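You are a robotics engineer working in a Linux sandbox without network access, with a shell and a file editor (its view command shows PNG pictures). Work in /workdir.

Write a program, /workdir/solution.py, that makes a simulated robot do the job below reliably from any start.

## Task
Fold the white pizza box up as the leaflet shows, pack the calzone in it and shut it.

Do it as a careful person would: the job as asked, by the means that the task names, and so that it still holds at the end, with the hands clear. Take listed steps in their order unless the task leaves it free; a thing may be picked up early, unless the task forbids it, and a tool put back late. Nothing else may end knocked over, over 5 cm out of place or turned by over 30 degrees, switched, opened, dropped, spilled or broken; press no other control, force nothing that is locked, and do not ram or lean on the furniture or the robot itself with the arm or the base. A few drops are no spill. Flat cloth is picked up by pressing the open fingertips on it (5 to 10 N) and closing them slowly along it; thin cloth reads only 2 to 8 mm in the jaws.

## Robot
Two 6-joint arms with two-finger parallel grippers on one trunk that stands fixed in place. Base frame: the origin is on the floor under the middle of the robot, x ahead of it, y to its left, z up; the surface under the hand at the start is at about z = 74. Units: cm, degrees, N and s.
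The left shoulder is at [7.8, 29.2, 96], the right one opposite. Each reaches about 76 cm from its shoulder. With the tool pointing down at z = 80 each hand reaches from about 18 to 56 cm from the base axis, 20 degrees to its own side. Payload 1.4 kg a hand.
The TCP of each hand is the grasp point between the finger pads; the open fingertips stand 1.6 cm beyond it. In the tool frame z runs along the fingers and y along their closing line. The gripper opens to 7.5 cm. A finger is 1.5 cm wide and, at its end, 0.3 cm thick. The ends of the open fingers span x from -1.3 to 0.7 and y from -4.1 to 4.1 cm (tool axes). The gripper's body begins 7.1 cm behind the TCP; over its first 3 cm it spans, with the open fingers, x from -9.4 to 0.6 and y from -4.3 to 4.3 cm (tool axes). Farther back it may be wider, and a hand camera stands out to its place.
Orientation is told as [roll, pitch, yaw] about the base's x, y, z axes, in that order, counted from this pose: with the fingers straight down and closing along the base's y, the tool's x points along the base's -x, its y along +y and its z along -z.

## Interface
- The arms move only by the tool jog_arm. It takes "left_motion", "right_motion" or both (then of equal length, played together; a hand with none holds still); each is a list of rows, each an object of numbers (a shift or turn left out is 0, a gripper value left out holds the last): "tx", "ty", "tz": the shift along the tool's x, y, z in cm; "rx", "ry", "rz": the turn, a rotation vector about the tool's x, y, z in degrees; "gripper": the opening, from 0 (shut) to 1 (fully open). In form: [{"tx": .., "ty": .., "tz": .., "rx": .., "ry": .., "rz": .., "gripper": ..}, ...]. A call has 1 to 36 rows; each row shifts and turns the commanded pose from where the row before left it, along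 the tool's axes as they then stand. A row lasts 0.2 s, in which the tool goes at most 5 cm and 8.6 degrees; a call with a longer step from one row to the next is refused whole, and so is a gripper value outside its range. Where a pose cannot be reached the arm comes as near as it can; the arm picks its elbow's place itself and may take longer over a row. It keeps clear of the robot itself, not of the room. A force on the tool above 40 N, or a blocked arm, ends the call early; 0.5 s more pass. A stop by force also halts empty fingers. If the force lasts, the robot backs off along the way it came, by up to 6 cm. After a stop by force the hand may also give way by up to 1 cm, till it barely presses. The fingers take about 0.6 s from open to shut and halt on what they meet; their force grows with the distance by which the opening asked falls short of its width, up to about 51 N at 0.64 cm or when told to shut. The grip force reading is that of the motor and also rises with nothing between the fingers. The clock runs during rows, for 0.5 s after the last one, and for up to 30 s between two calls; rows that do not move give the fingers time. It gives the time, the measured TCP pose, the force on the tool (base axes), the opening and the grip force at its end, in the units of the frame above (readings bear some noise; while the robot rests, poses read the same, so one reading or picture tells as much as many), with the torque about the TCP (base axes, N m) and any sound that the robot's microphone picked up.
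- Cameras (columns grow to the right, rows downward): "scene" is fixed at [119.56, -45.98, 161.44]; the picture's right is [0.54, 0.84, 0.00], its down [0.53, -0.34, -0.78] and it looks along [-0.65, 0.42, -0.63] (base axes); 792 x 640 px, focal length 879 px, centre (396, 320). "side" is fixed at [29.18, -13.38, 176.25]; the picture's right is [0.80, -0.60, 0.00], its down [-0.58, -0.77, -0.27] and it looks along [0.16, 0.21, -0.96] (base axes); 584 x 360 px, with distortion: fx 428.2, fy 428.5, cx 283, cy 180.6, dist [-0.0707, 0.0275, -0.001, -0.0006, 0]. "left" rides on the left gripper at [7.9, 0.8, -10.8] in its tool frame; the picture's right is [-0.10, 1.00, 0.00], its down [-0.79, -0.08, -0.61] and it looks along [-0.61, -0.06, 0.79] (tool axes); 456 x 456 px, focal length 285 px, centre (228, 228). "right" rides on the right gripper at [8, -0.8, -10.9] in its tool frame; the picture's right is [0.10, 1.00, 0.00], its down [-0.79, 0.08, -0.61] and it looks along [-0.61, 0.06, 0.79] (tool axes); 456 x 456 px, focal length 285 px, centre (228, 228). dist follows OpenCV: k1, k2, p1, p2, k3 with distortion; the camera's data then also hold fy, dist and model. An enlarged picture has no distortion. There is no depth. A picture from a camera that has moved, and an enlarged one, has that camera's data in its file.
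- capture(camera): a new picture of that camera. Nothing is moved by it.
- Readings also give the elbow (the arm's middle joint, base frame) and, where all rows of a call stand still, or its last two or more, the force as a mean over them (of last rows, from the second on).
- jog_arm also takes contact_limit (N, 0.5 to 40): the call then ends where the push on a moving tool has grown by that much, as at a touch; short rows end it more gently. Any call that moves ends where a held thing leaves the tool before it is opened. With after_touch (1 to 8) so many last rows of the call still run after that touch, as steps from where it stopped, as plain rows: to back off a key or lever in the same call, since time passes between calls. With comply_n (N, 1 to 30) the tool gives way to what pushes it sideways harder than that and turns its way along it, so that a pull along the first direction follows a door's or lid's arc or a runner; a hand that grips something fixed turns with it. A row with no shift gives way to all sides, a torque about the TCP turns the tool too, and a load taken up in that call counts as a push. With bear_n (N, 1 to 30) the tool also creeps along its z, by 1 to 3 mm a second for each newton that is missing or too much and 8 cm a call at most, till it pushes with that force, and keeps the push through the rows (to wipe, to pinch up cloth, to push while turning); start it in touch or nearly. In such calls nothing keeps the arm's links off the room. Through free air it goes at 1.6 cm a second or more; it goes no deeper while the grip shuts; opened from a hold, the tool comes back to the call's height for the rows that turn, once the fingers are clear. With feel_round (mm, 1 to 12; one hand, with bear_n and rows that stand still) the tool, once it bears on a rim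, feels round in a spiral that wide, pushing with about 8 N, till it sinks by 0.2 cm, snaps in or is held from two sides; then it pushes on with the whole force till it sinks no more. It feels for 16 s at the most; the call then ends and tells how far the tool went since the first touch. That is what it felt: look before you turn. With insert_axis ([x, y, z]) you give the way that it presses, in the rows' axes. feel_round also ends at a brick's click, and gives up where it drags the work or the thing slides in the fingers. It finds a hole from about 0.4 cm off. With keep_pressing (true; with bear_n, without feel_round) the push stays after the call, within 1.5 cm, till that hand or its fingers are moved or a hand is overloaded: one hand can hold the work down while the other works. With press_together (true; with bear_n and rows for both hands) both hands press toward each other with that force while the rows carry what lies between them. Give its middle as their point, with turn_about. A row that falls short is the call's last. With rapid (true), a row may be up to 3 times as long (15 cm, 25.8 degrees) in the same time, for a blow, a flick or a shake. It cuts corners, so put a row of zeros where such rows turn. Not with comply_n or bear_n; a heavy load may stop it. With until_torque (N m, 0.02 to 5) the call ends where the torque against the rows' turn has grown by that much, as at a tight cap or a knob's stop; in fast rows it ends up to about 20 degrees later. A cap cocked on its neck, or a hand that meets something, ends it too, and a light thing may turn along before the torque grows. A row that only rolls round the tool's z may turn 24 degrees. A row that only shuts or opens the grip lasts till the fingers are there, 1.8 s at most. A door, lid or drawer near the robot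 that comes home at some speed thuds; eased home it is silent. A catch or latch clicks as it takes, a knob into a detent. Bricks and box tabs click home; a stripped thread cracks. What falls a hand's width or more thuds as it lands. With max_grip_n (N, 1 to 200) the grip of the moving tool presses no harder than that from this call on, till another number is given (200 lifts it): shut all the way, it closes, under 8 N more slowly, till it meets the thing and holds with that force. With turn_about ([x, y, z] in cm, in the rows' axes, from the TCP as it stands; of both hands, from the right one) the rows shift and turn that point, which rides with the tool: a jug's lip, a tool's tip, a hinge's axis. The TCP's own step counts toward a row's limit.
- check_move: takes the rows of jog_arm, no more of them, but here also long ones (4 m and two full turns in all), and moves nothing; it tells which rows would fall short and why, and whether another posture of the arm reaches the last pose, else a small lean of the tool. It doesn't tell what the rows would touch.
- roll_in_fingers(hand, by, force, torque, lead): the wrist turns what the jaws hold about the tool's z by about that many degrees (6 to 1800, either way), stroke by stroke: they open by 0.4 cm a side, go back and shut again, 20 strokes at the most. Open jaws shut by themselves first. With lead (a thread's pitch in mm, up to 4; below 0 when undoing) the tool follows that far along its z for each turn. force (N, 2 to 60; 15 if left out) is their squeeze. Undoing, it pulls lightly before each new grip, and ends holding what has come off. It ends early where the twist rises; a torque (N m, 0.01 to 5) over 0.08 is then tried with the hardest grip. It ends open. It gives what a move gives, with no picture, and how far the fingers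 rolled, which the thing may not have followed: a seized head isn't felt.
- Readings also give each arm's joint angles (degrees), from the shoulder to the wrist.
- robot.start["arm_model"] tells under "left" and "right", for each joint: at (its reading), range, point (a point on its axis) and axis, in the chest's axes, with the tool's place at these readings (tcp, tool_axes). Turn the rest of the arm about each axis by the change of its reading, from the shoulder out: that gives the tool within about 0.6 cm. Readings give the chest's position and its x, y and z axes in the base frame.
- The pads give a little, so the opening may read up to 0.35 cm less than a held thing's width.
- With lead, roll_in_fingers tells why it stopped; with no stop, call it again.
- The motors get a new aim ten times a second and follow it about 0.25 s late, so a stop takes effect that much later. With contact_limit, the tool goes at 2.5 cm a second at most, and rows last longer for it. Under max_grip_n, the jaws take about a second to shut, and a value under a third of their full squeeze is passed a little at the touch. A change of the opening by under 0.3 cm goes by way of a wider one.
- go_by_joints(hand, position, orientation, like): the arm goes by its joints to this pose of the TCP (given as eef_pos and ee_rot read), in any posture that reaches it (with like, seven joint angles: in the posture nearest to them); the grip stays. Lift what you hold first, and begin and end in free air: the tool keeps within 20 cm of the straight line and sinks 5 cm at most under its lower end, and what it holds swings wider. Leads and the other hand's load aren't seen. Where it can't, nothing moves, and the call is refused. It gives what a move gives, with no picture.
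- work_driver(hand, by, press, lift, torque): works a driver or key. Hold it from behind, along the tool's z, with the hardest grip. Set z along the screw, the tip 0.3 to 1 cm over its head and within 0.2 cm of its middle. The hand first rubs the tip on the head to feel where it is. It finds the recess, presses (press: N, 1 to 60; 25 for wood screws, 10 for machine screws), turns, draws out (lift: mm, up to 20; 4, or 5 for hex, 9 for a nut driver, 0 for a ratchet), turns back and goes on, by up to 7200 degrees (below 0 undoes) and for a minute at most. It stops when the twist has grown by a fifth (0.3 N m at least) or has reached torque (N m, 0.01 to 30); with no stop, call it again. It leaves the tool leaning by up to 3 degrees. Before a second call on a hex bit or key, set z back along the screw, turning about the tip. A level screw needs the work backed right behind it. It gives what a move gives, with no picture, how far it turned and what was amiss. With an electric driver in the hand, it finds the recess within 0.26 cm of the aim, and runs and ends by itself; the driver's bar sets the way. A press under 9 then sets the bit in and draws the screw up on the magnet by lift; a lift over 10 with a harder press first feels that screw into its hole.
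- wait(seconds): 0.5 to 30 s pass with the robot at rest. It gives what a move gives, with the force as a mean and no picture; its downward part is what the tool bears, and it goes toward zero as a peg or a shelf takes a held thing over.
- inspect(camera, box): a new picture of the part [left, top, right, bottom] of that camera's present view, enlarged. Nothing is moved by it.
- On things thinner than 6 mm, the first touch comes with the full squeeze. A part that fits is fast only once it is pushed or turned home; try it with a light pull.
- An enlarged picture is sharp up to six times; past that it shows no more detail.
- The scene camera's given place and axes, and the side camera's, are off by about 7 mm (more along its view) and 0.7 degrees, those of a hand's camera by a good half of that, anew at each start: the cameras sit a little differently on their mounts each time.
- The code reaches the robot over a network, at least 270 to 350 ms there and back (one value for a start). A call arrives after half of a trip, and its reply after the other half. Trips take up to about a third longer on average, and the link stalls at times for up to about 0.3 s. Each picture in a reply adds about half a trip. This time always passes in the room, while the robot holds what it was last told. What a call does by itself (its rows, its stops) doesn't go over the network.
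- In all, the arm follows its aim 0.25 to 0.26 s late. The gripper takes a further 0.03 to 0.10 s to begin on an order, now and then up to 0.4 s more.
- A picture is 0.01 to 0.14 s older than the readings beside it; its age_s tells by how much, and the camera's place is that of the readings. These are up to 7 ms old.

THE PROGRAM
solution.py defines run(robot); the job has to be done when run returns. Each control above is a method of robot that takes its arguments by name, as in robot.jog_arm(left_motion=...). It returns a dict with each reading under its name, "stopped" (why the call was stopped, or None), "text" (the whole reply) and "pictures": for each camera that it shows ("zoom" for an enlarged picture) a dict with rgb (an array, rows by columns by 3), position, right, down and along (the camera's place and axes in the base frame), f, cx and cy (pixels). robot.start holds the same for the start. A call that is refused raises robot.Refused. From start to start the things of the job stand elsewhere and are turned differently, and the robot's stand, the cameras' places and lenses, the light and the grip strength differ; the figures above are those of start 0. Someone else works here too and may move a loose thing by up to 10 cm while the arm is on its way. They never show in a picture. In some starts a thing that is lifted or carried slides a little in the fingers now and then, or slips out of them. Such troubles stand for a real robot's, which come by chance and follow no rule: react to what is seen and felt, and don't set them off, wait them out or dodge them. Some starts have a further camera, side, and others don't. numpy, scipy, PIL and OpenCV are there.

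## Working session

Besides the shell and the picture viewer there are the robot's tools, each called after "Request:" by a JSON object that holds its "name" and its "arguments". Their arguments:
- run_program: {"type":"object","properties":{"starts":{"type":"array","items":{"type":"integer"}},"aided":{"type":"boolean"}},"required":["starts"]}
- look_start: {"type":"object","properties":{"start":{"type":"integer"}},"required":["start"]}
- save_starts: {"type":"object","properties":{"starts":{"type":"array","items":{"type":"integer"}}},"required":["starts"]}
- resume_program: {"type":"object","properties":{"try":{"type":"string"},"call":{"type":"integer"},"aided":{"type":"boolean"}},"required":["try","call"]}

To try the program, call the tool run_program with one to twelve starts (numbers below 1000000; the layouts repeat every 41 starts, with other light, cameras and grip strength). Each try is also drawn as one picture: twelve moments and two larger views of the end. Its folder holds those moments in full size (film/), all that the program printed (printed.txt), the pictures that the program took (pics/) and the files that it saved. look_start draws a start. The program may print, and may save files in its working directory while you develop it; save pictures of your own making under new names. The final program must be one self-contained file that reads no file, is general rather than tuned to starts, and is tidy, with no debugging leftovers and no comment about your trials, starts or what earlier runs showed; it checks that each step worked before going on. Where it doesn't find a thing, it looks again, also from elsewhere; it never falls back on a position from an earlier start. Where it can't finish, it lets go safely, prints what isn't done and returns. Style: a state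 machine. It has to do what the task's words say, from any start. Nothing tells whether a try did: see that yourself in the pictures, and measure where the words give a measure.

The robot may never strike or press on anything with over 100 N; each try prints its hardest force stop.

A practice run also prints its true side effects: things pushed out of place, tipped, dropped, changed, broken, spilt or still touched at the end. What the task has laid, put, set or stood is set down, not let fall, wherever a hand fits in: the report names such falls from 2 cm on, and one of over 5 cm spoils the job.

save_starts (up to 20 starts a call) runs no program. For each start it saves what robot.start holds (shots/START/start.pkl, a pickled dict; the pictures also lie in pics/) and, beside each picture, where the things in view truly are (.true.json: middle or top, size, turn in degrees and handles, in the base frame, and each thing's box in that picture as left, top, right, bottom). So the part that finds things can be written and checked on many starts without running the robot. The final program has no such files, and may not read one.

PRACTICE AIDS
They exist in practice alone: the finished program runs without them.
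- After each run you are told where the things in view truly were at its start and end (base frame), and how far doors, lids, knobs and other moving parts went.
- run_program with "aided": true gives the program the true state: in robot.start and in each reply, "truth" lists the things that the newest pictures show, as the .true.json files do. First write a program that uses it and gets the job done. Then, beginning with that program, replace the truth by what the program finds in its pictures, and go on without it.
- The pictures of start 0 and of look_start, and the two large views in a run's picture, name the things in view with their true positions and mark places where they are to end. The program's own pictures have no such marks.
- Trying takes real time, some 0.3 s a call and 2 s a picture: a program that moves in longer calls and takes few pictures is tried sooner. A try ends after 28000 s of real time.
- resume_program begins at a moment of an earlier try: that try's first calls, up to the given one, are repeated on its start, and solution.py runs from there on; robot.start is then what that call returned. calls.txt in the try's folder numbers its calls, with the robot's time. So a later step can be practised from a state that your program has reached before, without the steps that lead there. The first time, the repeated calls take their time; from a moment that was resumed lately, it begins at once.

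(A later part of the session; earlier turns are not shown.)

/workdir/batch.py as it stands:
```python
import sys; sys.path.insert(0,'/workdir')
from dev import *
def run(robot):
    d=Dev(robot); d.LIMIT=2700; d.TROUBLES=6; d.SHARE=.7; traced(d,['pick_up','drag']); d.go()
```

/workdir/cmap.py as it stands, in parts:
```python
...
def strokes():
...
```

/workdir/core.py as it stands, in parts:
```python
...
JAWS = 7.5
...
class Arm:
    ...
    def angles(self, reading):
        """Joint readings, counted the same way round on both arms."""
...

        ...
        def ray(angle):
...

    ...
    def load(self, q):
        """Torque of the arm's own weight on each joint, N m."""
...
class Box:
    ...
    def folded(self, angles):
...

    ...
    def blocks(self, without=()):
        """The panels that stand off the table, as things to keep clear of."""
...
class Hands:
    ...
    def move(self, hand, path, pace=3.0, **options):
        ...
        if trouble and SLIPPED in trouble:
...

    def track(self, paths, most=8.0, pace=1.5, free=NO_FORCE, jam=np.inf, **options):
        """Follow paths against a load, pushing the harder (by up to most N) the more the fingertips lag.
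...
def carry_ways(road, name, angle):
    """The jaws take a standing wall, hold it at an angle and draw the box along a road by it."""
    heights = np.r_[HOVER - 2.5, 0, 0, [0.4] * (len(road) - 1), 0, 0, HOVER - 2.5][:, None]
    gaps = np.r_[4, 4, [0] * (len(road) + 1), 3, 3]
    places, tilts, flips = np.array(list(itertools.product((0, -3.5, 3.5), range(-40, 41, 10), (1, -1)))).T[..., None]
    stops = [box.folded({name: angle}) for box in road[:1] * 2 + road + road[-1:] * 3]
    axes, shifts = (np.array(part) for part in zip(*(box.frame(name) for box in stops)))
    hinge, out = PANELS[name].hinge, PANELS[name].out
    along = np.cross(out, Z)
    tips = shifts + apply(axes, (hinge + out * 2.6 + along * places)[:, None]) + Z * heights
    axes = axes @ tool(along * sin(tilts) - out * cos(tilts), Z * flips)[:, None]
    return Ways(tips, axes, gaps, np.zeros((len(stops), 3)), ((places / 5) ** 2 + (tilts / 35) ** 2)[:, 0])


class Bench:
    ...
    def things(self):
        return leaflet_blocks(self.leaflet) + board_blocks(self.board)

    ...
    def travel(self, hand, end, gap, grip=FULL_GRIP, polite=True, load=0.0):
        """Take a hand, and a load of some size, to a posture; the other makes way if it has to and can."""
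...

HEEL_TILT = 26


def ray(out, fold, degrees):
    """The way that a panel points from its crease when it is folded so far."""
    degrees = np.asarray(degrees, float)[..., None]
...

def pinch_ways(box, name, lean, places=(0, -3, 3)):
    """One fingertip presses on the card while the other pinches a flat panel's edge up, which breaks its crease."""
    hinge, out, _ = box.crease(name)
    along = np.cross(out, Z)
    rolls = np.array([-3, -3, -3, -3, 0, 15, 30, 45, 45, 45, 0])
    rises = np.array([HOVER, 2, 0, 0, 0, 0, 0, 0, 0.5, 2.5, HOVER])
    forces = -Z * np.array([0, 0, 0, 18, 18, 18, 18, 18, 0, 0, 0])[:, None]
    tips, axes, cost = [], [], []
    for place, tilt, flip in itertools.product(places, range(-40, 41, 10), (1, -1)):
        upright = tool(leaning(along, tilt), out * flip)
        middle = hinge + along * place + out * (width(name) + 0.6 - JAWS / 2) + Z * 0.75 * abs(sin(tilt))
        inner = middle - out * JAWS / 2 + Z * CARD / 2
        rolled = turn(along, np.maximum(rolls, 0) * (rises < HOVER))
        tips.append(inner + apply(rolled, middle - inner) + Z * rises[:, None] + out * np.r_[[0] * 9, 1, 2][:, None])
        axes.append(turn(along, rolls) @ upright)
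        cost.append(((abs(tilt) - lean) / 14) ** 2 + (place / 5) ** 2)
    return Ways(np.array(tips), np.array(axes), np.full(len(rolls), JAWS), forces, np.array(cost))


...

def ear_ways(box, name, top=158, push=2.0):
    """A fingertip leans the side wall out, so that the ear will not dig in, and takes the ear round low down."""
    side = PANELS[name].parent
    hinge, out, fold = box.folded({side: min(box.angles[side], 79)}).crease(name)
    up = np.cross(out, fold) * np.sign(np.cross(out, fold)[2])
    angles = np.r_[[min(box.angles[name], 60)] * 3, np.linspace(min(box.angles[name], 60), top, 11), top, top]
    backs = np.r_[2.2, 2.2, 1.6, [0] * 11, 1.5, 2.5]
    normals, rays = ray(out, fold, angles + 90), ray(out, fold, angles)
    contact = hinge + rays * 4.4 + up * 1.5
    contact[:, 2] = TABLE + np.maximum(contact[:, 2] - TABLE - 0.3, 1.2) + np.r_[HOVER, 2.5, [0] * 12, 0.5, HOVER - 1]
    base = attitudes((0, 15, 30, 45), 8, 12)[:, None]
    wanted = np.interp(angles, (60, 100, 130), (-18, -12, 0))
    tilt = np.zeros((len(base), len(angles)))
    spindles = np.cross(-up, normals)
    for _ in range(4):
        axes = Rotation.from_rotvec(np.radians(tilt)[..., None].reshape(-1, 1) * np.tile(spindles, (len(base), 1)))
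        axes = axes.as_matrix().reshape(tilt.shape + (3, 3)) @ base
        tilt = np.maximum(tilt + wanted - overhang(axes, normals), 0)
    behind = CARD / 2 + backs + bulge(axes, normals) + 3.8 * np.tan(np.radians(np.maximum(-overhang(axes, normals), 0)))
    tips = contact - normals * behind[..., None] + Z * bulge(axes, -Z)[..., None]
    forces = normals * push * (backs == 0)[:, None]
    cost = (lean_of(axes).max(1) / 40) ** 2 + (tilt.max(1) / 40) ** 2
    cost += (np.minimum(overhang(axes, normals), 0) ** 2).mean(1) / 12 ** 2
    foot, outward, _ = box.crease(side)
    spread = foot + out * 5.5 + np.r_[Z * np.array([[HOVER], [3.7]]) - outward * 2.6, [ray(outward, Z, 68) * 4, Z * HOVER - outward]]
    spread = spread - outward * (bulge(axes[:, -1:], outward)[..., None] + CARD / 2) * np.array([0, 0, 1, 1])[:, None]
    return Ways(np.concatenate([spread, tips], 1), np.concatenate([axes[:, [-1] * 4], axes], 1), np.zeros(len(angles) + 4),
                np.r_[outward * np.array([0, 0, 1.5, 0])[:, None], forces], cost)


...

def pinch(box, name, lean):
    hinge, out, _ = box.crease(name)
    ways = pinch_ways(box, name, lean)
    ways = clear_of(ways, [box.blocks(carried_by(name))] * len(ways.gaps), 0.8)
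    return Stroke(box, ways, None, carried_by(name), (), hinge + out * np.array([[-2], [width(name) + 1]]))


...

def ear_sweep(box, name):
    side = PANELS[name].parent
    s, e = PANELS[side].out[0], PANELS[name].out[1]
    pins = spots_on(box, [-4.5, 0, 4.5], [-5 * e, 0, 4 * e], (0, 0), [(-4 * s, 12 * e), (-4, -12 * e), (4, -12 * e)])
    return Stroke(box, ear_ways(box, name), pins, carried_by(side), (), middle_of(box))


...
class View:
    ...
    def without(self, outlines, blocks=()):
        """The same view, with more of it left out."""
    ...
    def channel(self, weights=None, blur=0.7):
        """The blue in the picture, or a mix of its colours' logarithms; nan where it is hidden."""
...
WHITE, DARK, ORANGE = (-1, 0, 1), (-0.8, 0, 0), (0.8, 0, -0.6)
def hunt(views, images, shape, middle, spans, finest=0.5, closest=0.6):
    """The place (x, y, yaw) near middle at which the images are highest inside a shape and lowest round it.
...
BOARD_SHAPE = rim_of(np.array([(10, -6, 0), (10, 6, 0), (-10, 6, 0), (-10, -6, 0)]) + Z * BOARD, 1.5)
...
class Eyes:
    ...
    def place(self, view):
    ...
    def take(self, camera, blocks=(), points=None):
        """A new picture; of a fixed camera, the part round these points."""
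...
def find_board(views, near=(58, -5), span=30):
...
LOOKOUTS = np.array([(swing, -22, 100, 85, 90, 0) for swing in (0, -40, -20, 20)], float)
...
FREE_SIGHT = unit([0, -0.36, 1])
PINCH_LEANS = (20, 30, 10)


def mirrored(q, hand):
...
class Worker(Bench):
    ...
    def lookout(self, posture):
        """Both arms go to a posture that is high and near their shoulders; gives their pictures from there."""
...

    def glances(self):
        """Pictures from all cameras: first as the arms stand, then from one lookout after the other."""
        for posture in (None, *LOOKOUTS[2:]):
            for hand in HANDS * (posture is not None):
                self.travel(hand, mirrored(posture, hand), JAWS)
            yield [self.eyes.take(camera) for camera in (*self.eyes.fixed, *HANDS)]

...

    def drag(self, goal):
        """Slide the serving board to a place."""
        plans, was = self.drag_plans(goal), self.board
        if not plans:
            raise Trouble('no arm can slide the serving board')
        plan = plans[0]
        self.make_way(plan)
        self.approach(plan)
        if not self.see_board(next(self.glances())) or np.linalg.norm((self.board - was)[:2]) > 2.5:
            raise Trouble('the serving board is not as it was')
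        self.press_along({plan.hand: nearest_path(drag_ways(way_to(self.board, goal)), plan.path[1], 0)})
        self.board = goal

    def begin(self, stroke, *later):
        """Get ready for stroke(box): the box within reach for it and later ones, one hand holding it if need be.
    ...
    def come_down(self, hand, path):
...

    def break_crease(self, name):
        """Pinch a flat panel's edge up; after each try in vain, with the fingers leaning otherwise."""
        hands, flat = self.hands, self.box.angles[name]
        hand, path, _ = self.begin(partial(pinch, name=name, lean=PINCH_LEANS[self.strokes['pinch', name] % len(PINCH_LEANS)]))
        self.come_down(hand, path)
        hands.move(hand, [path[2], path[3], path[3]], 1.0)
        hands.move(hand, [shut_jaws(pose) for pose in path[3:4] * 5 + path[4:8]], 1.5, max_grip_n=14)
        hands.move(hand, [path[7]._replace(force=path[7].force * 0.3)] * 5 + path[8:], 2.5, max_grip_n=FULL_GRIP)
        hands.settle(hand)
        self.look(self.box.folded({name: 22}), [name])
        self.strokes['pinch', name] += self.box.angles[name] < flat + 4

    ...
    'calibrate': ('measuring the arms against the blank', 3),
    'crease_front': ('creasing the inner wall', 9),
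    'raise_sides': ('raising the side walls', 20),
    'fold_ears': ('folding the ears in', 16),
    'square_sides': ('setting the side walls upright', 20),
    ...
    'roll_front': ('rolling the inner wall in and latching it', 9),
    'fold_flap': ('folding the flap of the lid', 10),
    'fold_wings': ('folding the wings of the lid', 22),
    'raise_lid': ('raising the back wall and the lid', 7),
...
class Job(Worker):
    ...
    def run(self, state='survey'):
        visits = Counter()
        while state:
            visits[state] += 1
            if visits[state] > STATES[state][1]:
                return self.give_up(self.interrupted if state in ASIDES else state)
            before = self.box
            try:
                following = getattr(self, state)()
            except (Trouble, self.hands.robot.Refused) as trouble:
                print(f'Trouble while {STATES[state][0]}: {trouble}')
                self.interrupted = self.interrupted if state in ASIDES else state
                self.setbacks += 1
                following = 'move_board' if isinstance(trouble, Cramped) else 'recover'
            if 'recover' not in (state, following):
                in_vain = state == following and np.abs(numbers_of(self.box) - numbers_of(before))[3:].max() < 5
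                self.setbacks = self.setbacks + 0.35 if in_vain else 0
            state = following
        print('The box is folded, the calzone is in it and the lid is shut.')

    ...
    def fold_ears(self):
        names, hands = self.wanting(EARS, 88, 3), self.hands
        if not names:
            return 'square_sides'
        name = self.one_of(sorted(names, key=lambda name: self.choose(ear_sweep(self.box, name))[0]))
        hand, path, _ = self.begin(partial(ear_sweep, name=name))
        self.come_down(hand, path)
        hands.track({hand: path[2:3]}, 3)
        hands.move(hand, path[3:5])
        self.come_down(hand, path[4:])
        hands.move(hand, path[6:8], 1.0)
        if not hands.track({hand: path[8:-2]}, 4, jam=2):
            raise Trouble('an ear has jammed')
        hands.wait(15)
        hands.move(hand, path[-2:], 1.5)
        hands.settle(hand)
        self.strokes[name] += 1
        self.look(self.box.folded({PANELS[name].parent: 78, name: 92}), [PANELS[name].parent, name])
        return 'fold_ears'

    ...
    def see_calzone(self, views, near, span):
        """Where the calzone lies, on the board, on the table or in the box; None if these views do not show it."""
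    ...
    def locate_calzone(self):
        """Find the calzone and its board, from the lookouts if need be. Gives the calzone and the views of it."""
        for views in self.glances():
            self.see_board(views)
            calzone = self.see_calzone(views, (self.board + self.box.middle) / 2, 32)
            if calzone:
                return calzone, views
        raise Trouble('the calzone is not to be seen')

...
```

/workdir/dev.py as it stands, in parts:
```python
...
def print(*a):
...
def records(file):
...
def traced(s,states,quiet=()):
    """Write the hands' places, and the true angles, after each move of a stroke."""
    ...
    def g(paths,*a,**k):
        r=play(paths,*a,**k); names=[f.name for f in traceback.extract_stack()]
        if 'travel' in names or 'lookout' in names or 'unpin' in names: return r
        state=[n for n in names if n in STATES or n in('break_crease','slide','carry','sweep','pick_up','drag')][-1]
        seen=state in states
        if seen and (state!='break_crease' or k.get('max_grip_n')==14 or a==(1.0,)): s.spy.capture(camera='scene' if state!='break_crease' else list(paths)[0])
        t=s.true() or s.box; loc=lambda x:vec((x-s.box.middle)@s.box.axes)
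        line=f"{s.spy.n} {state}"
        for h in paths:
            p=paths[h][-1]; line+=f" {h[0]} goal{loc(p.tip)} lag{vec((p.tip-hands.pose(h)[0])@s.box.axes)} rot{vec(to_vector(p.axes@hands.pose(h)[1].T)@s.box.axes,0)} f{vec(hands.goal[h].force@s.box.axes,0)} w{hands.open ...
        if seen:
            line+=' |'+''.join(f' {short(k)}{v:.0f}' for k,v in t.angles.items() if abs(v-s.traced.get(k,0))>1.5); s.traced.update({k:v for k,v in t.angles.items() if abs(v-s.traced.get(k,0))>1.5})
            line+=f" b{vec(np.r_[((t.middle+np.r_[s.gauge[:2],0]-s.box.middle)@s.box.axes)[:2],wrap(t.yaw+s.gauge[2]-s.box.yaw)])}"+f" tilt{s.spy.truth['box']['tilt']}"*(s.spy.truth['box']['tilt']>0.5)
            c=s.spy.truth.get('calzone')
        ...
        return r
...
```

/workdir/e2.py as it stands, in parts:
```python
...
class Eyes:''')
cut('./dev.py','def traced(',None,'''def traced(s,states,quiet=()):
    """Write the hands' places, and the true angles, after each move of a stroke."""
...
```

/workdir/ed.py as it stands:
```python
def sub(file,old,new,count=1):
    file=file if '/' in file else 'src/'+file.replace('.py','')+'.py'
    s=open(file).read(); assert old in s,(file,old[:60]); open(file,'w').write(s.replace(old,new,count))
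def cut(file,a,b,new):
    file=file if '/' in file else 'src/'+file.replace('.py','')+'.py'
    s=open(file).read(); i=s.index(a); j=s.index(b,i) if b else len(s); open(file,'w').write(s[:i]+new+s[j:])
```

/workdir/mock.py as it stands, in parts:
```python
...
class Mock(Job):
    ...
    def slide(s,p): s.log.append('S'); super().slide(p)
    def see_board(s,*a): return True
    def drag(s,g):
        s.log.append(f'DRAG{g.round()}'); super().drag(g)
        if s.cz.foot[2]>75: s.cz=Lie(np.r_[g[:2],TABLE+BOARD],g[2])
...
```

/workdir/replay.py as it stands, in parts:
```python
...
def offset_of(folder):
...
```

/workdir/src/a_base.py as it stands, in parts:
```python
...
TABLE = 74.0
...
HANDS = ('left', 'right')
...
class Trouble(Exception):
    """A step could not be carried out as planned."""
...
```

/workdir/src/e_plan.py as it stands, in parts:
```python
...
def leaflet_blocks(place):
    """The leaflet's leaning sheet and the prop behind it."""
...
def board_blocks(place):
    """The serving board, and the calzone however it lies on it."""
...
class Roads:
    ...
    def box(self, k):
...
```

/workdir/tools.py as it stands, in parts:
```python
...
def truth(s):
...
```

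```bash
cd /workdir && cp -r src src_1240 && cat > /tmp/p.py <<'EOF'
from ed import *
# pinch
sub('g_folds','def pinch_ways(box, name, lean, places=(0, -3, 3)):','def pinch_ways(box, name, style, places=(0, -3, 3)):')
sub('g_folds','forces = -Z * np.array([0, 0, 0, 18, 18, 18, 18, 18, 0, 0, 0])[:, None]','forces = -Z * style.press * np.array([0, 0, 0, 1, 1, 1, 1, 1, 0, 0, 0])[:, None]')
sub('g_folds','cost.append(((abs(tilt) - lean) / 14) ** 2 + (place / 5) ** 2)','cost.append(((np.degrees(np.arcsin(upright[2, 0])) - style.tilt) / 16) ** 2 + (place / 5) ** 2)')
sub('g_folds','def pinch(box, name, lean):','def pinch(box, name, style):')
sub('g_folds','ways = pinch_ways(box, name, lean)','ways = pinch_ways(box, name, style)')
sub('g_folds','HEEL_TILT = 26\n','''HEEL_TILT = 26
# How to pinch: the tilt of the tool along the edge, the squeeze, the push on the card and the pace.
Pinch = namedtuple('Pinch', 'tilt grip press pace')
PINCHES = [Pinch(-12, 14, 18, 1.5), Pinch(-20, 20, 24, 3), Pinch(0, 14, 18, 1.5), Pinch(-10, 20, 24, 3), Pinch(10, 14, 18, 1.5)]
''')
sub('j_work','PINCH_LEANS = (20, 30, 10)\n','')
cut('j_work','    def break_crease(','        self.come_down(hand, path)','''    def break_crease(self, name):
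        """Pinch a flat panel's edge up; after each try in vain, in another style."""
        hands, flat, style = self.hands, self.box.angles[name], PINCHES[self.strokes['pinch', name] % len(PINCHES)]
        hand, path, _ = self.begin(partial(pinch, name=name, style=style))
''')
sub('j_work','path[3:4] * 5 + path[4:8]], 1.5, max_grip_n=14)','path[3:4] * 5 + path[4:8]], style.pace, max_grip_n=style.grip)')
sub('k_job',"'creasing the inner wall', 9","'creasing the inner wall', 14")
sub('k_job',"'raising the side walls', 20","'raising the side walls', 32")
sub('k_job',"'folding the ears in', 16","'folding the ears in', 20")
sub('k_job',"'folding the flap of the lid', 10","'folding the flap of the lid', 14")
sub('k_job',"'folding the wings of the lid', 22","'folding the wings of the lid', 32")
# ears
sub('g_folds','def ear_ways(box, name, top=158, push=2.0):','def ear_ways(box, name, lean, top=158, push=2.0):')
sub('g_folds','ray(outward, Z, 68) * 4','ray(outward, Z, lean) * 4')
sub('g_folds','def ear_sweep(box, name):','def ear_sweep(box, name, lean=65):')
sub('g_folds','ear_ways(box, name), pins','ear_ways(box, name, lean), pins')
sub('k_job','self.begin(partial(ear_sweep, name=name))',"self.begin(partial(ear_sweep, name=name, lean=65 - 4 * min(self.strokes['jam', name], 2)))")
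sub('k_job','hands.track({hand: path[2:3]}, 3)\n        hands.move(hand, path[3:5])','hands.track({hand: path[2:3] * 2}, 6)\n        hands.move(hand, path[3:5])')
sub('k_job',"            raise Trouble('an ear has jammed')","            self.strokes['jam', name] += 1\n            raise Trouble('an ear has jammed')")
# board
cut('j_work','    def glances(self):','    def drag(self','''    def glance(self, posture=None):
        """Pictures of the table from all cameras, with the arms as they stand or at a lookout."""
        for hand in HANDS * (posture is not None):
            self.travel(hand, mirrored(posture, hand), JAWS)
        inward, distance = self.edge
        beyond = np.array([inward * (distance - a) + np.cross(inward, Z) * b + Z * TABLE
                           for a in range(0, 60, 4) for b in range(-100, 101, 4)])
        return [self.eyes.take(camera).without([beyond]) for camera in (*self.eyes.fixed, *HANDS)]

    def see_board(self, views, span):
        """Find the serving board near its last place. Tells whether these views show it."""
        board = find_board([view.without([], self.box.blocks()) for view in views], self.board, span)
        self.board = self.board if board is None else board
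        return board is not None

    def locate_board(self):
        if not any(self.see_board(self.glance(posture), 28) for posture in LOOKOUTS[[2, 3, 0]]):
            raise Trouble('the serving board is not to be seen')

''')
sub('j_work','self.see_board(next(self.glances()))','self.see_board(self.glance(), 5)')
cut('k_job','        for views in self.glances():',"        raise Trouble('the calzone is not",'''        for posture in (None, *LOOKOUTS[[2, 3, 0]]):
            views = self.glance(posture)
            if posture is not None:
                self.see_board(views, 14)
            calzone = self.see_calzone(views, (self.board + self.box.middle) / 2, 32)
            if calzone and (posture is not None or calzone.foot[2] > TABLE):
                return calzone, views
''')
# uprighting
sub('f_work','    stops = [box.folded({name: angle}) for box in road[:1] * 2 + road + road[-1:] * 3]\n',
'''    taken = road[0].folded({name: np.clip(angle, road[0].angles[name] - 12, road[0].angles[name] + 12)})
    stops = [taken] * 3 + [box.folded({name: angle}) for box in road[1:] + road[-1:] * 3]
''')
sub('f_work','return leaflet_blocks(self.leaflet) + board_blocks(self.board)','return leaflet_blocks(self.leaflet) + board_blocks(self.board)')
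EOF
PYTHONPATH=. python3 /tmp/p.py && python3 mk.py && cat src/a_base.py src/e_plan.py | head -340; cat replay.py
```

```text
"""Folds the pizza box as the leaflet shows, packs the calzone in it and shuts it."""
import itertools
from collections import Counter, namedtuple
from contextlib import suppress
from copy import copy
from functools import cached_property, partial

import cv2
import numpy as np
from scipy.sparse import coo_matrix
from scipy.sparse.csgraph import dijkstra
from scipy.spatial.transform import Rotation

TABLE = 74.0
X, Y, Z = np.eye(3)
HANDS = ('left', 'right')
OTHER = {'left': 'right', 'right': 'left'}


class Trouble(Exception):
    """A step could not be carried out as planned."""


class Cramped(Trouble):
    """The serving board leaves the box too little room."""


# ---------------------------------------------------------------- geometry

def unit(v):
    v = np.asarray(v, float)
    return v / (np.linalg.norm(v, axis=-1, keepdims=True) + 1e-12)


def sin(degrees):
    return np.sin(np.radians(degrees))


def cos(degrees):
    return np.cos(np.radians(degrees))


def bearing(v):
    return np.degrees(np.arctan2(v[..., 1], v[..., 0]))


def level(degrees):
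    """The level unit vector with this bearing."""
    return np.stack([cos(degrees), sin(degrees), np.zeros(np.shape(degrees))], -1)


def wrap(degrees, period=360):
    return (degrees + period / 2) % period - period / 2


def turn(axis, degrees):
    """Rotation matrices about one axis, for one angle or an array of them."""
    x, y, z = unit(axis)
    cross = np.array([[0, -z, y], [z, 0, -x], [-y, x, 0]])
    degrees = np.asarray(degrees, float)[..., None, None]
    return np.eye(3) + sin(degrees) * cross + (1 - cos(degrees)) * (cross @ cross)


def from_vector(degrees):
    return Rotation.from_rotvec(np.radians(degrees)).as_matrix()


def to_vector(matrix):
    return np.degrees(Rotation.from_matrix(matrix).as_rotvec())


def apply(matrix, v):
    return (matrix @ np.asarray(v, float)[..., None])[..., 0]


def inverse(matrix):
    return np.swapaxes(matrix, -1, -2)


def tool(along, closing):
    """Tool axes with the fingers along one direction, closing as nearly as possible along another."""
    z = unit(along)
    x = unit(np.cross(closing, z))
    z = np.broadcast_to(z, x.shape)
    return np.stack([x, np.cross(z, x), z], -1)


# ---------------------------------------------------------------- planning

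BEAM = Block(np.array([2.3, 0, 82.0]), np.eye(3), np.array([14.3, 43, 3.0]))
MAST = Block(np.array([-1.0, 0, 110.0]), np.eye(3), np.array([5, 5, 25.0]))
COLUMN = 8.5
ARM_ROOM = 1.5
ON_HAND = FINGER_BALLS + len(PALM)
# Ways to do one stroke: tips[way, moment], axes[way, moment], gaps[moment], forces[moment] and cost[way].
Ways = namedtuple('Ways', 'tips axes gaps forces cost')
ASIDE = np.r_[level(np.arange(0, 360, 45)), [Z]]
BULKY = FINGER_BALLS + np.array([4, 5, 8, 9, 10, 11, 13])


class Plan:
    """One of the ways, as one arm would take it."""

    def __init__(self, cost, arm, ways, q, balls):
        self.cost, self.arm, self.hand, self.ways, self.q, self.balls = cost, arm, arm.name, ways, q, balls

    @cached_property
    def path(self):
        return [Pose(*pose) for pose in zip(*self.arm.pose(self.q), self.ways.gaps, self.ways.forces)]

    @cached_property
    def shells(self):
        return self.arm.shells(self.q, self.ways.gaps, self.ways.forces)


def block_gap(points, blocks):
    """The distance of each point from the nearest block."""
    gap = np.full(points.shape[:-1], 99.0)
    for block in blocks:
        beyond = np.abs((points - block.middle) @ block.axes) - block.half
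        gap = np.minimum(gap, np.linalg.norm(np.maximum(beyond, 0), axis=-1) + np.minimum(beyond.max(-1), 0))
    return gap


def trunk_gap(balls):
    return (block_gap(balls, [BEAM, MAST]) - RADII - 1.0)[..., :-2].min(-1)


def clearance(balls, things, card, swept=()):
    """By how much an arm has more room than it needs: from the robot, the table, other things and the card.

    The fingers alone may come near the swept card.
    """
    room = np.minimum(block_gap(balls, card), block_gap(balls, things) - 1.0) - RADII
    room = np.minimum(room, trunk_gap(balls)[..., None])
    body = np.minimum(block_gap(balls, swept), balls[..., 2] - TABLE) - RADII - 0.4
    own = np.linalg.norm(balls[..., :ON_HAND, None, :] - balls[..., None, -7:, :], axis=-1) - RADII[:ON_HAND, None]
    return np.minimum(np.minimum(room.min(-1), body[..., FINGER_BALLS:].min(-1)), own.min((-1, -2)) - 5.5)


def clear_of(ways, cards, spare=0.3):
    """Those of the ways on which the hand stays clear of the card, which is given as blocks for each moment."""
    axes = np.broadcast_to(ways.axes, ways.tips.shape + (3,))
    balls = hand_balls(ways.tips, axes, ways.gaps)
    room = np.min([(block_gap(balls[:, k], card) - RADII[:ON_HAND]).min(-1) for k, card in enumerate(cards)], 0)
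    good = room > spare
    return ways._replace(tips=ways.tips[good], axes=axes[good], cost=(ways.cost + np.maximum(1.3 - room, 0) ** 2)[good])


def leaning(toward, degrees):
    """The fingers' direction when their tips lean from straight down toward a level direction."""
    degrees = np.asarray(degrees, float)[..., None]
    return -Z * cos(degrees) + toward * sin(degrees)


def attitudes(leans, bearings=12, rolls=12):
    """Tool axes that lean by these angles to all sides, rolled all the way round."""
    pointing = [leaning(level(b), lean) for lean in leans for b in np.arange(0, 360, 360 / bearings if lean else 360)]
    return tool(np.array(pointing)[:, None], level(np.arange(0, 360, 360 / rolls))).reshape(-1, 3, 3)


def lean_of(axes):
    return np.degrees(np.arccos(np.clip(-axes[..., 2, 2], -1, 1)))


def bulge(axes, direction):
    """How far the end of the shut fingers stands out from its middle in a direction."""
    x, y, _ = np.moveaxis(np.abs(apply(inverse(axes), direction)), -1, 0)
    return 0.75 * x + 0.3 * y


def overhang(axes, direction):
    """By how many degrees the flank of the shut fingers that faces this way draws back from their tip."""
    edges = unit([(0, 0.25, -1), (0, -0.25, -1), (-0.84, 0.25, -1), (-0.84, -0.25, -1)])
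    return -np.degrees(np.arcsin((apply(inverse(axes), direction) @ edges.T).max(-1)))


def feasible(arm, ways, things, card, swept=(), most=40):
    """The best ways that one arm can take, as plans."""
    q, room = arm.solve(ways.tips, np.broadcast_to(ways.axes, ways.tips.shape + (3,)))
    room = np.where(np.abs(np.diff(q, axis=1)).max((1, 2), initial=0) < 60, room.min(1), -1)
    cost = ways.cost + 0.02 * np.maximum(14 - room, 0) ** 2
    good = np.flatnonzero((room > 3) & np.isfinite(cost))
    good = good[np.argsort(cost[good])][:max(400, most)]
    balls = arm.balls(q[good], ways.gaps)
    clear = clearance(balls, things, card, swept).min(1, initial=9)
    told = arm.guarded(q[good][clear > 0], ways.gaps, ways.forces)
    clear[clear > 0] = np.minimum(clear[clear > 0], trunk_gap(told).min(1, initial=9) - 0.5)
    hardest = np.linalg.norm(ways.forces, axis=-1).argmax()
    strain = np.abs(arm.strain(q[good, hardest], ways.forces[hardest])).max(-1)
    cost = cost[good] + 0.4 * np.maximum(1.5 - clear, 0) ** 2 + 0.4 * np.maximum(strain - MOST_STRAIN + 2, 0) ** 2
    return [Plan(cost[k], arm, ways, q[good[k]], balls[k]) for k in np.argsort(cost) if clear[k] > 0][:most]


def crowding(gaps):
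    """The cost of two arms coming this near."""
    return np.where(gaps > ARM_ROOM, 0.25 * np.maximum(4.5 - gaps, 0) ** 2, np.inf)


def best_pair(these, those, moments, extra=0.0):
    """The best two plans, one from each list, that keep the arms apart; the second's moments match the first's."""
    best = (np.inf, None, None)
    if not these or not those:
        return best
    a, b = (np.array([plan.balls[:, None, BULKY] for plan in plans]) for plans in (these, those))
    costs = np.add.outer([plan.cost for plan in these], [plan.cost for plan in those]) + extra
    rough = np.min([arm_gap(a[:, None, k], b[:, moments[k]], RADII[BULKY])
                    for k in np.linspace(0, len(moments) - 1, 5).round().astype(int)], 0)
    least = costs + crowding(rough)
    for i, j in zip(*np.unravel_index(np.argsort(least, None)[:150], least.shape)):
        if least[i, j] + 0.3 >= best[0]:
            break
        cost = costs[i, j] + crowding(arm_gap(these[i].shells, those[j].shells[moments]).min())
        if cost < best[0]:
            best = (cost, these[i], those[j])
    return best


def route(arm, begin, end, gap, things, card, other, margin):
    """Joint angles that lead from one posture to another with this much room to spare, or None."""
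    def legs(a, b):
        return a[..., None, :] + (b - a)[..., None, :] * np.linspace(0, 1, 14)[:, None]

    def room(q):
        shells = arm.shells(q, gap)
        balls = shells[..., 0, :, :]
        return np.min([clearance(balls, things, card), trunk_gap(shells[..., 1, :, :]), arm.outreach(q),
                       arm_gap(shells, other) - ARM_ROOM, balls[..., :FINGER_BALLS, 2].min(-1) - TABLE - 1], 0)

    def free(a, b):
        a, b = np.broadcast_arrays(a, b)
        q = legs(a, b)
        tips = arm.pose(q)[0]
        need = margin
        for place, spare in zip(places, spares):
            need = np.minimum(need, spare - 0.3 + margin / 10 * np.linalg.norm(tips - place, axis=-1))
        return (room(q) >= need).all(-1)

    (places, attitude), spares = arm.pose(np.array([begin, end])), room(np.array([begin, end]))
    if spares[1] < -1:
        return None
    if free(begin, end):
        return [end]
    random = np.random.default_rng(0)
    for spread in (12, 25, 45):
        stops = begin + (end - begin) * random.uniform(-0.1, 1.1, (160, 1)) + random.normal(0, spread, (160, 6))
        stops = np.clip(stops - [0, spread / 2, 0, 0, 0, 0], *(arm.limits + [8, -8]).T)
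        stops[:, 2] = np.maximum(stops[:, 2], 25)
        near, inside = arm.solve(places[:, None] + (ASIDE + Z) * spread / 4, attitude[:, None])
        stops = np.r_[stops, near[inside > 4]]
        stops = stops[room(stops) > 3]
        stops = stops[np.argsort(np.linalg.norm(stops - begin, axis=1) + np.linalg.norm(stops - end, axis=1))][:100]
        out, home = free(begin, stops), free(stops, end)
        if (out & home).any():
            return [stops[out & home][0], end]
        for first in stops[out][:10]:
            onward = stops[home][:12][free(first, stops[home][:12])]
            if len(onward):
                return [first, onward[0], end]
    return None


def leaflet_blocks(place):
    """The leaflet's leaning sheet and the prop behind it."""
    axes, foot = turn(Z, place[2]), np.r_[place[:2], TABLE]
    return [Block(foot + axes @ [0, -2.5, 13.2], axes @ turn(X, -27), np.array([21, 0.4, 14.9])),
            Block(foot + axes @ [0, 4.8, 8], axes, np.array([21, 4.9, 8]))]


def board_blocks(place):
    """The serving board, and the calzone however it lies on it."""
    axes, foot = turn(Z, place[2]), np.r_[place[:2], TABLE]
    return [Block(foot, axes, np.array([10, 6, 1.2])), Block(foot, axes, np.array([6, 5, 4.2]))]


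def floor_gap(points, block):
    """The distance of points from a block's footprint."""
    return block_gap(points, [block._replace(half=block.half * [1, 1, 0] + Z * 99)])


class Roads:
    """The places (x, y, yaw) that the box can be slid to, the effort that each takes, and the ways there.

    The room at a place is what the box has beyond a comfortable margin; it may fall short of that by TIGHT.
    """
    STEP = np.array([2, 2, 4])
    EFFORT = np.array([0.1, 0.1, 0.04])
    TIGHT = 2.4

    def __init__(self, box, leaflet, board, on_table):
        start, self.angles = numbers_of(box)[:3], box.angles
        first = np.r_[(start[:2] - (18, -30)) // 2, 0].astype(int)
        places = start + (np.moveaxis(np.indices((26, 37, 90)), 0, -1) - first) * self.STEP
        floor = np.moveaxis(np.mgrid[-30:120, -80:90, TABLE:TABLE + 1], 0, -1)[:, :, 0]
        stand = Block(np.r_[leaflet[:2], TABLE], turn(Z, leaflet[2]), np.array([21, 9.5, 0]))
        plank, calzone = (floor_gap(floor, block) for block in board_blocks(board))
        middling = np.min([floor_gap(floor, stand) - 2, calzone - 2, 2 * (np.hypot(*floor.T[:2]).T - COLUMN - 2)], 0)
        rooms = np.float32([np.minimum(middling, plank - 1.6), middling,
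                            np.minimum(middling, 2 * (floor_gap(floor, BEAM) - 1.5))])
        rim = (box.rim() - box.middle) @ inverse(turn(Z, places[0, 0, :, 2] - box.yaw))
        x, y = (np.int16(np.round(np.float32(places[..., k, None] - floor[0, 0, k]) + np.float32(rim[..., k]))) for k in (0, 1))
        middles = places * [1, 1, 0]
        room = np.min([rooms[np.digitize(rim[..., 2], (1.7, 3.5)), x, y].min(-1), on_table(middles) - 5,
                       on_table(middles + level(places[..., 2] + 90) * 7) - 7], 0)
        free = room > min(room[tuple(first)] - 0.2, -self.TIGHT)
        self.places, self.room = places[free], room[free]
        numbers = np.where(free, np.cumsum(free).reshape(free.shape) - 1, -1)
        padded, links = np.pad(numbers, ((1, 1), (1, 1), (0, 0)), constant_values=-1), []
        for step in itertools.product((-1, 0, 1), repeat=3):
            ends = np.roll(padded, step, (0, 1, 2))[1:-1, 1:-1][free]
            effort = np.linalg.norm(step * self.STEP * self.EFFORT) * (1 + np.maximum(0.5 - self.room, 0) ** 2)
            links.append(np.c_[effort, ends, numbers[free]][ends >= 0])
        effort, *ends = np.concatenate(links).T
        graph = coo_matrix((effort, np.int32(ends)), shape=[free.sum()] * 2)
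        self.efforts, self.before = dijkstra(graph, indices=numbers[tuple(first)], return_predecessors=True)

    def box(self, k):
        return Box(self.places[k], wrap(self.places[k, 2]), self.angles)

    def apart(self, box):
        """How far each place is from that of a box, as the effort of a straight move."""
        return np.linalg.norm(wrap(self.places - numbers_of(box)[:3]) * self.EFFORT, axis=1)

    def to(self, goal):
        """The box at each stop on the way to the place nearest to a goal."""
        k, road = np.argmin(self.apart(goal) + 99 * np.isinf(self.efforts)), []
        while k >= 0:
            road, k = [self.box(k)] + road, self.before[k]
        return road
"""Re-run the perception on the views that a run saved."""
from off import *
import json, glob, sys
from PIL import Image
def records(file):
    with open(file,'rb') as f:
        while True:
            try: yield pickle.load(f)
            except EOFError: return
def files(folder): return sorted((f[:-4] for f in glob.glob(folder+'/pics/*.png') if '/000_' not in f),key=lambda f:int(f.split('/')[-1].split('_')[0]))
def load(folder,r,offset=0):
    st=pickle.load(open(folder+'/start.pkl','rb')); e=eyes_at(st); e.errors={k:v.copy() for k,v in r['errors'].items()}; e.relax([]); views=[]; fs=files(folder)
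    for t in r['taken']:
        e.hands.reply=t['reply']; f=fs[t['pic']-1+offset]
        assert f.endswith(t['camera'] if t['camera'] in HANDS else 'zoom')
        views.append(e.view_of(t['camera'],{**json.load(open(f+'.json')),'rgb':np.array(Image.open(f+'.png').convert('RGB'))},t['blocks']))
    return e,views
def offset_of(folder):
    rs=[t for r in records(folder+'/views.pkl') for t in r['taken']]; fs=files(folder)
    return max(range(0,len(fs)-rs[-1]['pic']+1),key=lambda o:sum(fs[t['pic']-1+o].endswith(t['camera'] if t['camera'] in HANDS else 'zoom') for t in rs))
def short(k): return ''.join(w[0] for w in k.split())
def errs(box,r):
    d=numbers_of(box)-r['true']; d[:3]-=r['gauge']; d[2]=wrap(d[2]); e=dict(zip(NAMES[1:],d[3:])); e['inner wall']+=e.pop('wall top')
    return d[:3],e
def line(box,r):
    d,e=errs(box,r); return (f'{d}' if np.abs(d[:2]).max()>.5 or abs(d[2])>1.5 else '')+''.join(f' {short(k)}{v:+.0f}' for k,v in e.items() if abs(v)>4.5)
```

```bash
cd /workdir && cat > /tmp/p.py <<'EOF'
from ed import *
sub('./mock.py',"    def see_board(s,*a): return True\n","    def see_board(s,*a): return True\n    def glance(s,*a): return []\n")
sub('./dev.py','''+f" tilt{s.spy.truth['box']['tilt']}"*(s.spy.truth['box']['tilt']>0.5)''','')
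sub('./batch.py',"d.LIMIT=2700; d.TROUBLES=6; d.SHARE=.7; traced(d,['pick_up','drag'])","d.LIMIT=3600; d.TROUBLES=12; d.SHARE=9; traced(d,[])")
sub('k_job','except (Trouble, self.hands.robot.Refused) as trouble:','except (Trouble, self.hands.robot.Refused, ValueError, IndexError) as trouble:')
EOF
PYTHONPATH=. python3 /tmp/p.py && python3 mk.py && cat > t63.py <<'EOF'
from replay import *
import core
for folder in sorted(glob.glob('runs/104_*start30[47]*')):
    rs=list(records(folder+'/views.pkl')); sts=list(records(folder+'/state.pkl'))
    off=offset_of(folder)
    for r in rs:
        if 'errors' not in r: continue
        T=r['taken']; cams=[t['camera'] for t in T]
        st=[s for s in sts if s['call']<=r.get('call',0)]
        if not st: continue
        st=st[-1]
        for i in range(len(T)):
            for n in (4,3):
                c=cams[i:i+n]
                if c==['scene','side','left','right'] or c==['scene','left','right']:
                    if any(t['blocks'] for t in T[i:i+n]): continue
                    e,views=load(folder,{**r,'taken':T[i:i+n]},off)
                    inward,distance=st['edge']
                    beyond=np.array([inward*(distance-a)+np.cross(inward,Z)*b+Z*TABLE for a in range(0,60,4) for b in range(-100,101,4)])
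                    out=[]
                    for vs in (views,[v.without([beyond],st['box'].blocks()) for v in views]):
                        p,s=hunt(vs,[v.channel(DARK,1.5) for v in vs],BOARD_SHAPE,np.array([50,-12,0.]),(35,35,90)); out+=[p.round(1),round(float(s),2)]
                    print(folder[-3:],st['state'],T[i]['pic'],*out)
EOF
(timeout 150 python3 mock.py 3 9 16 > /tmp/m1.txt 2>&1 &) ; timeout 150 python3 t63.py; cat /tmp/m1.txt
```

```text
304 fold_ears 95 [ 55.4  -9.3 -41.2] 0.51 [ 55.8  -9.8 -39.4] 0.43
304 fold_ears 99 [ 55.4  -9.3 -41.2] 0.51 [ 55.8  -9.8 -39.4] 0.42
304 fold_ears 116 [ 66.2 -28.2 -45. ] 0.5 [ 66.2 -28.2 -45. ] 0.5
304 pack 261 [ 43.2 -43.5  45. ] 0.45 [ 73.  -18.8  46.9] 0.32
304 shut_lid 278 [ 43.2 -42.6  45. ] 0.4 [ 65.8 -27.3 -46.9] 0.29
307 fold_ears 93 [ 61.2   7.8 -16.9] 0.6 [ 61.2   7.8 -16.9] 0.6
307 fold_ears 97 [ 61.2   7.8 -16.9] 0.52 [ 61.2   7.8 -16.9] 0.52
307 fold_ears 113 [58.6 -2.6  3.8] 0.62 [58.6 -2.6  3.8] 0.62
307 pack 279 [58.6 -2.1  3.8] 0.49 [58.6 -2.1  1.9] 0.49
307 shut_lid 294 [58.6 -2.6  3.8] 0.49 [58.6 -2.6  3.8] 0.49
307 return_board 312 [58.6 -2.6  3.8] 0.46 [58.6 -2.6  3.8] 0.47
307 return_board 316 [57.6 -2.6  1.9] 0.42 [57.6 -2.6  1.9] 0.44
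307 return_board 332 [ 30.2 -11.1 -18.8] 0.42 [61.2  6.9 -9.4] 0.46
307 return_board 340 [ 30.2 -11.1 -18.8] 0.42 [61.2  6.9 -9.4] 0.46
307 return_board 348 [ 30.2 -11.1 -18.8] 0.42 [61.2  6.9 -9.4] 0.45
307 return_board 356 [ 30.2 -11.1 -18.8] 0.42 [61.2  6.9 -9.4] 0.45
```

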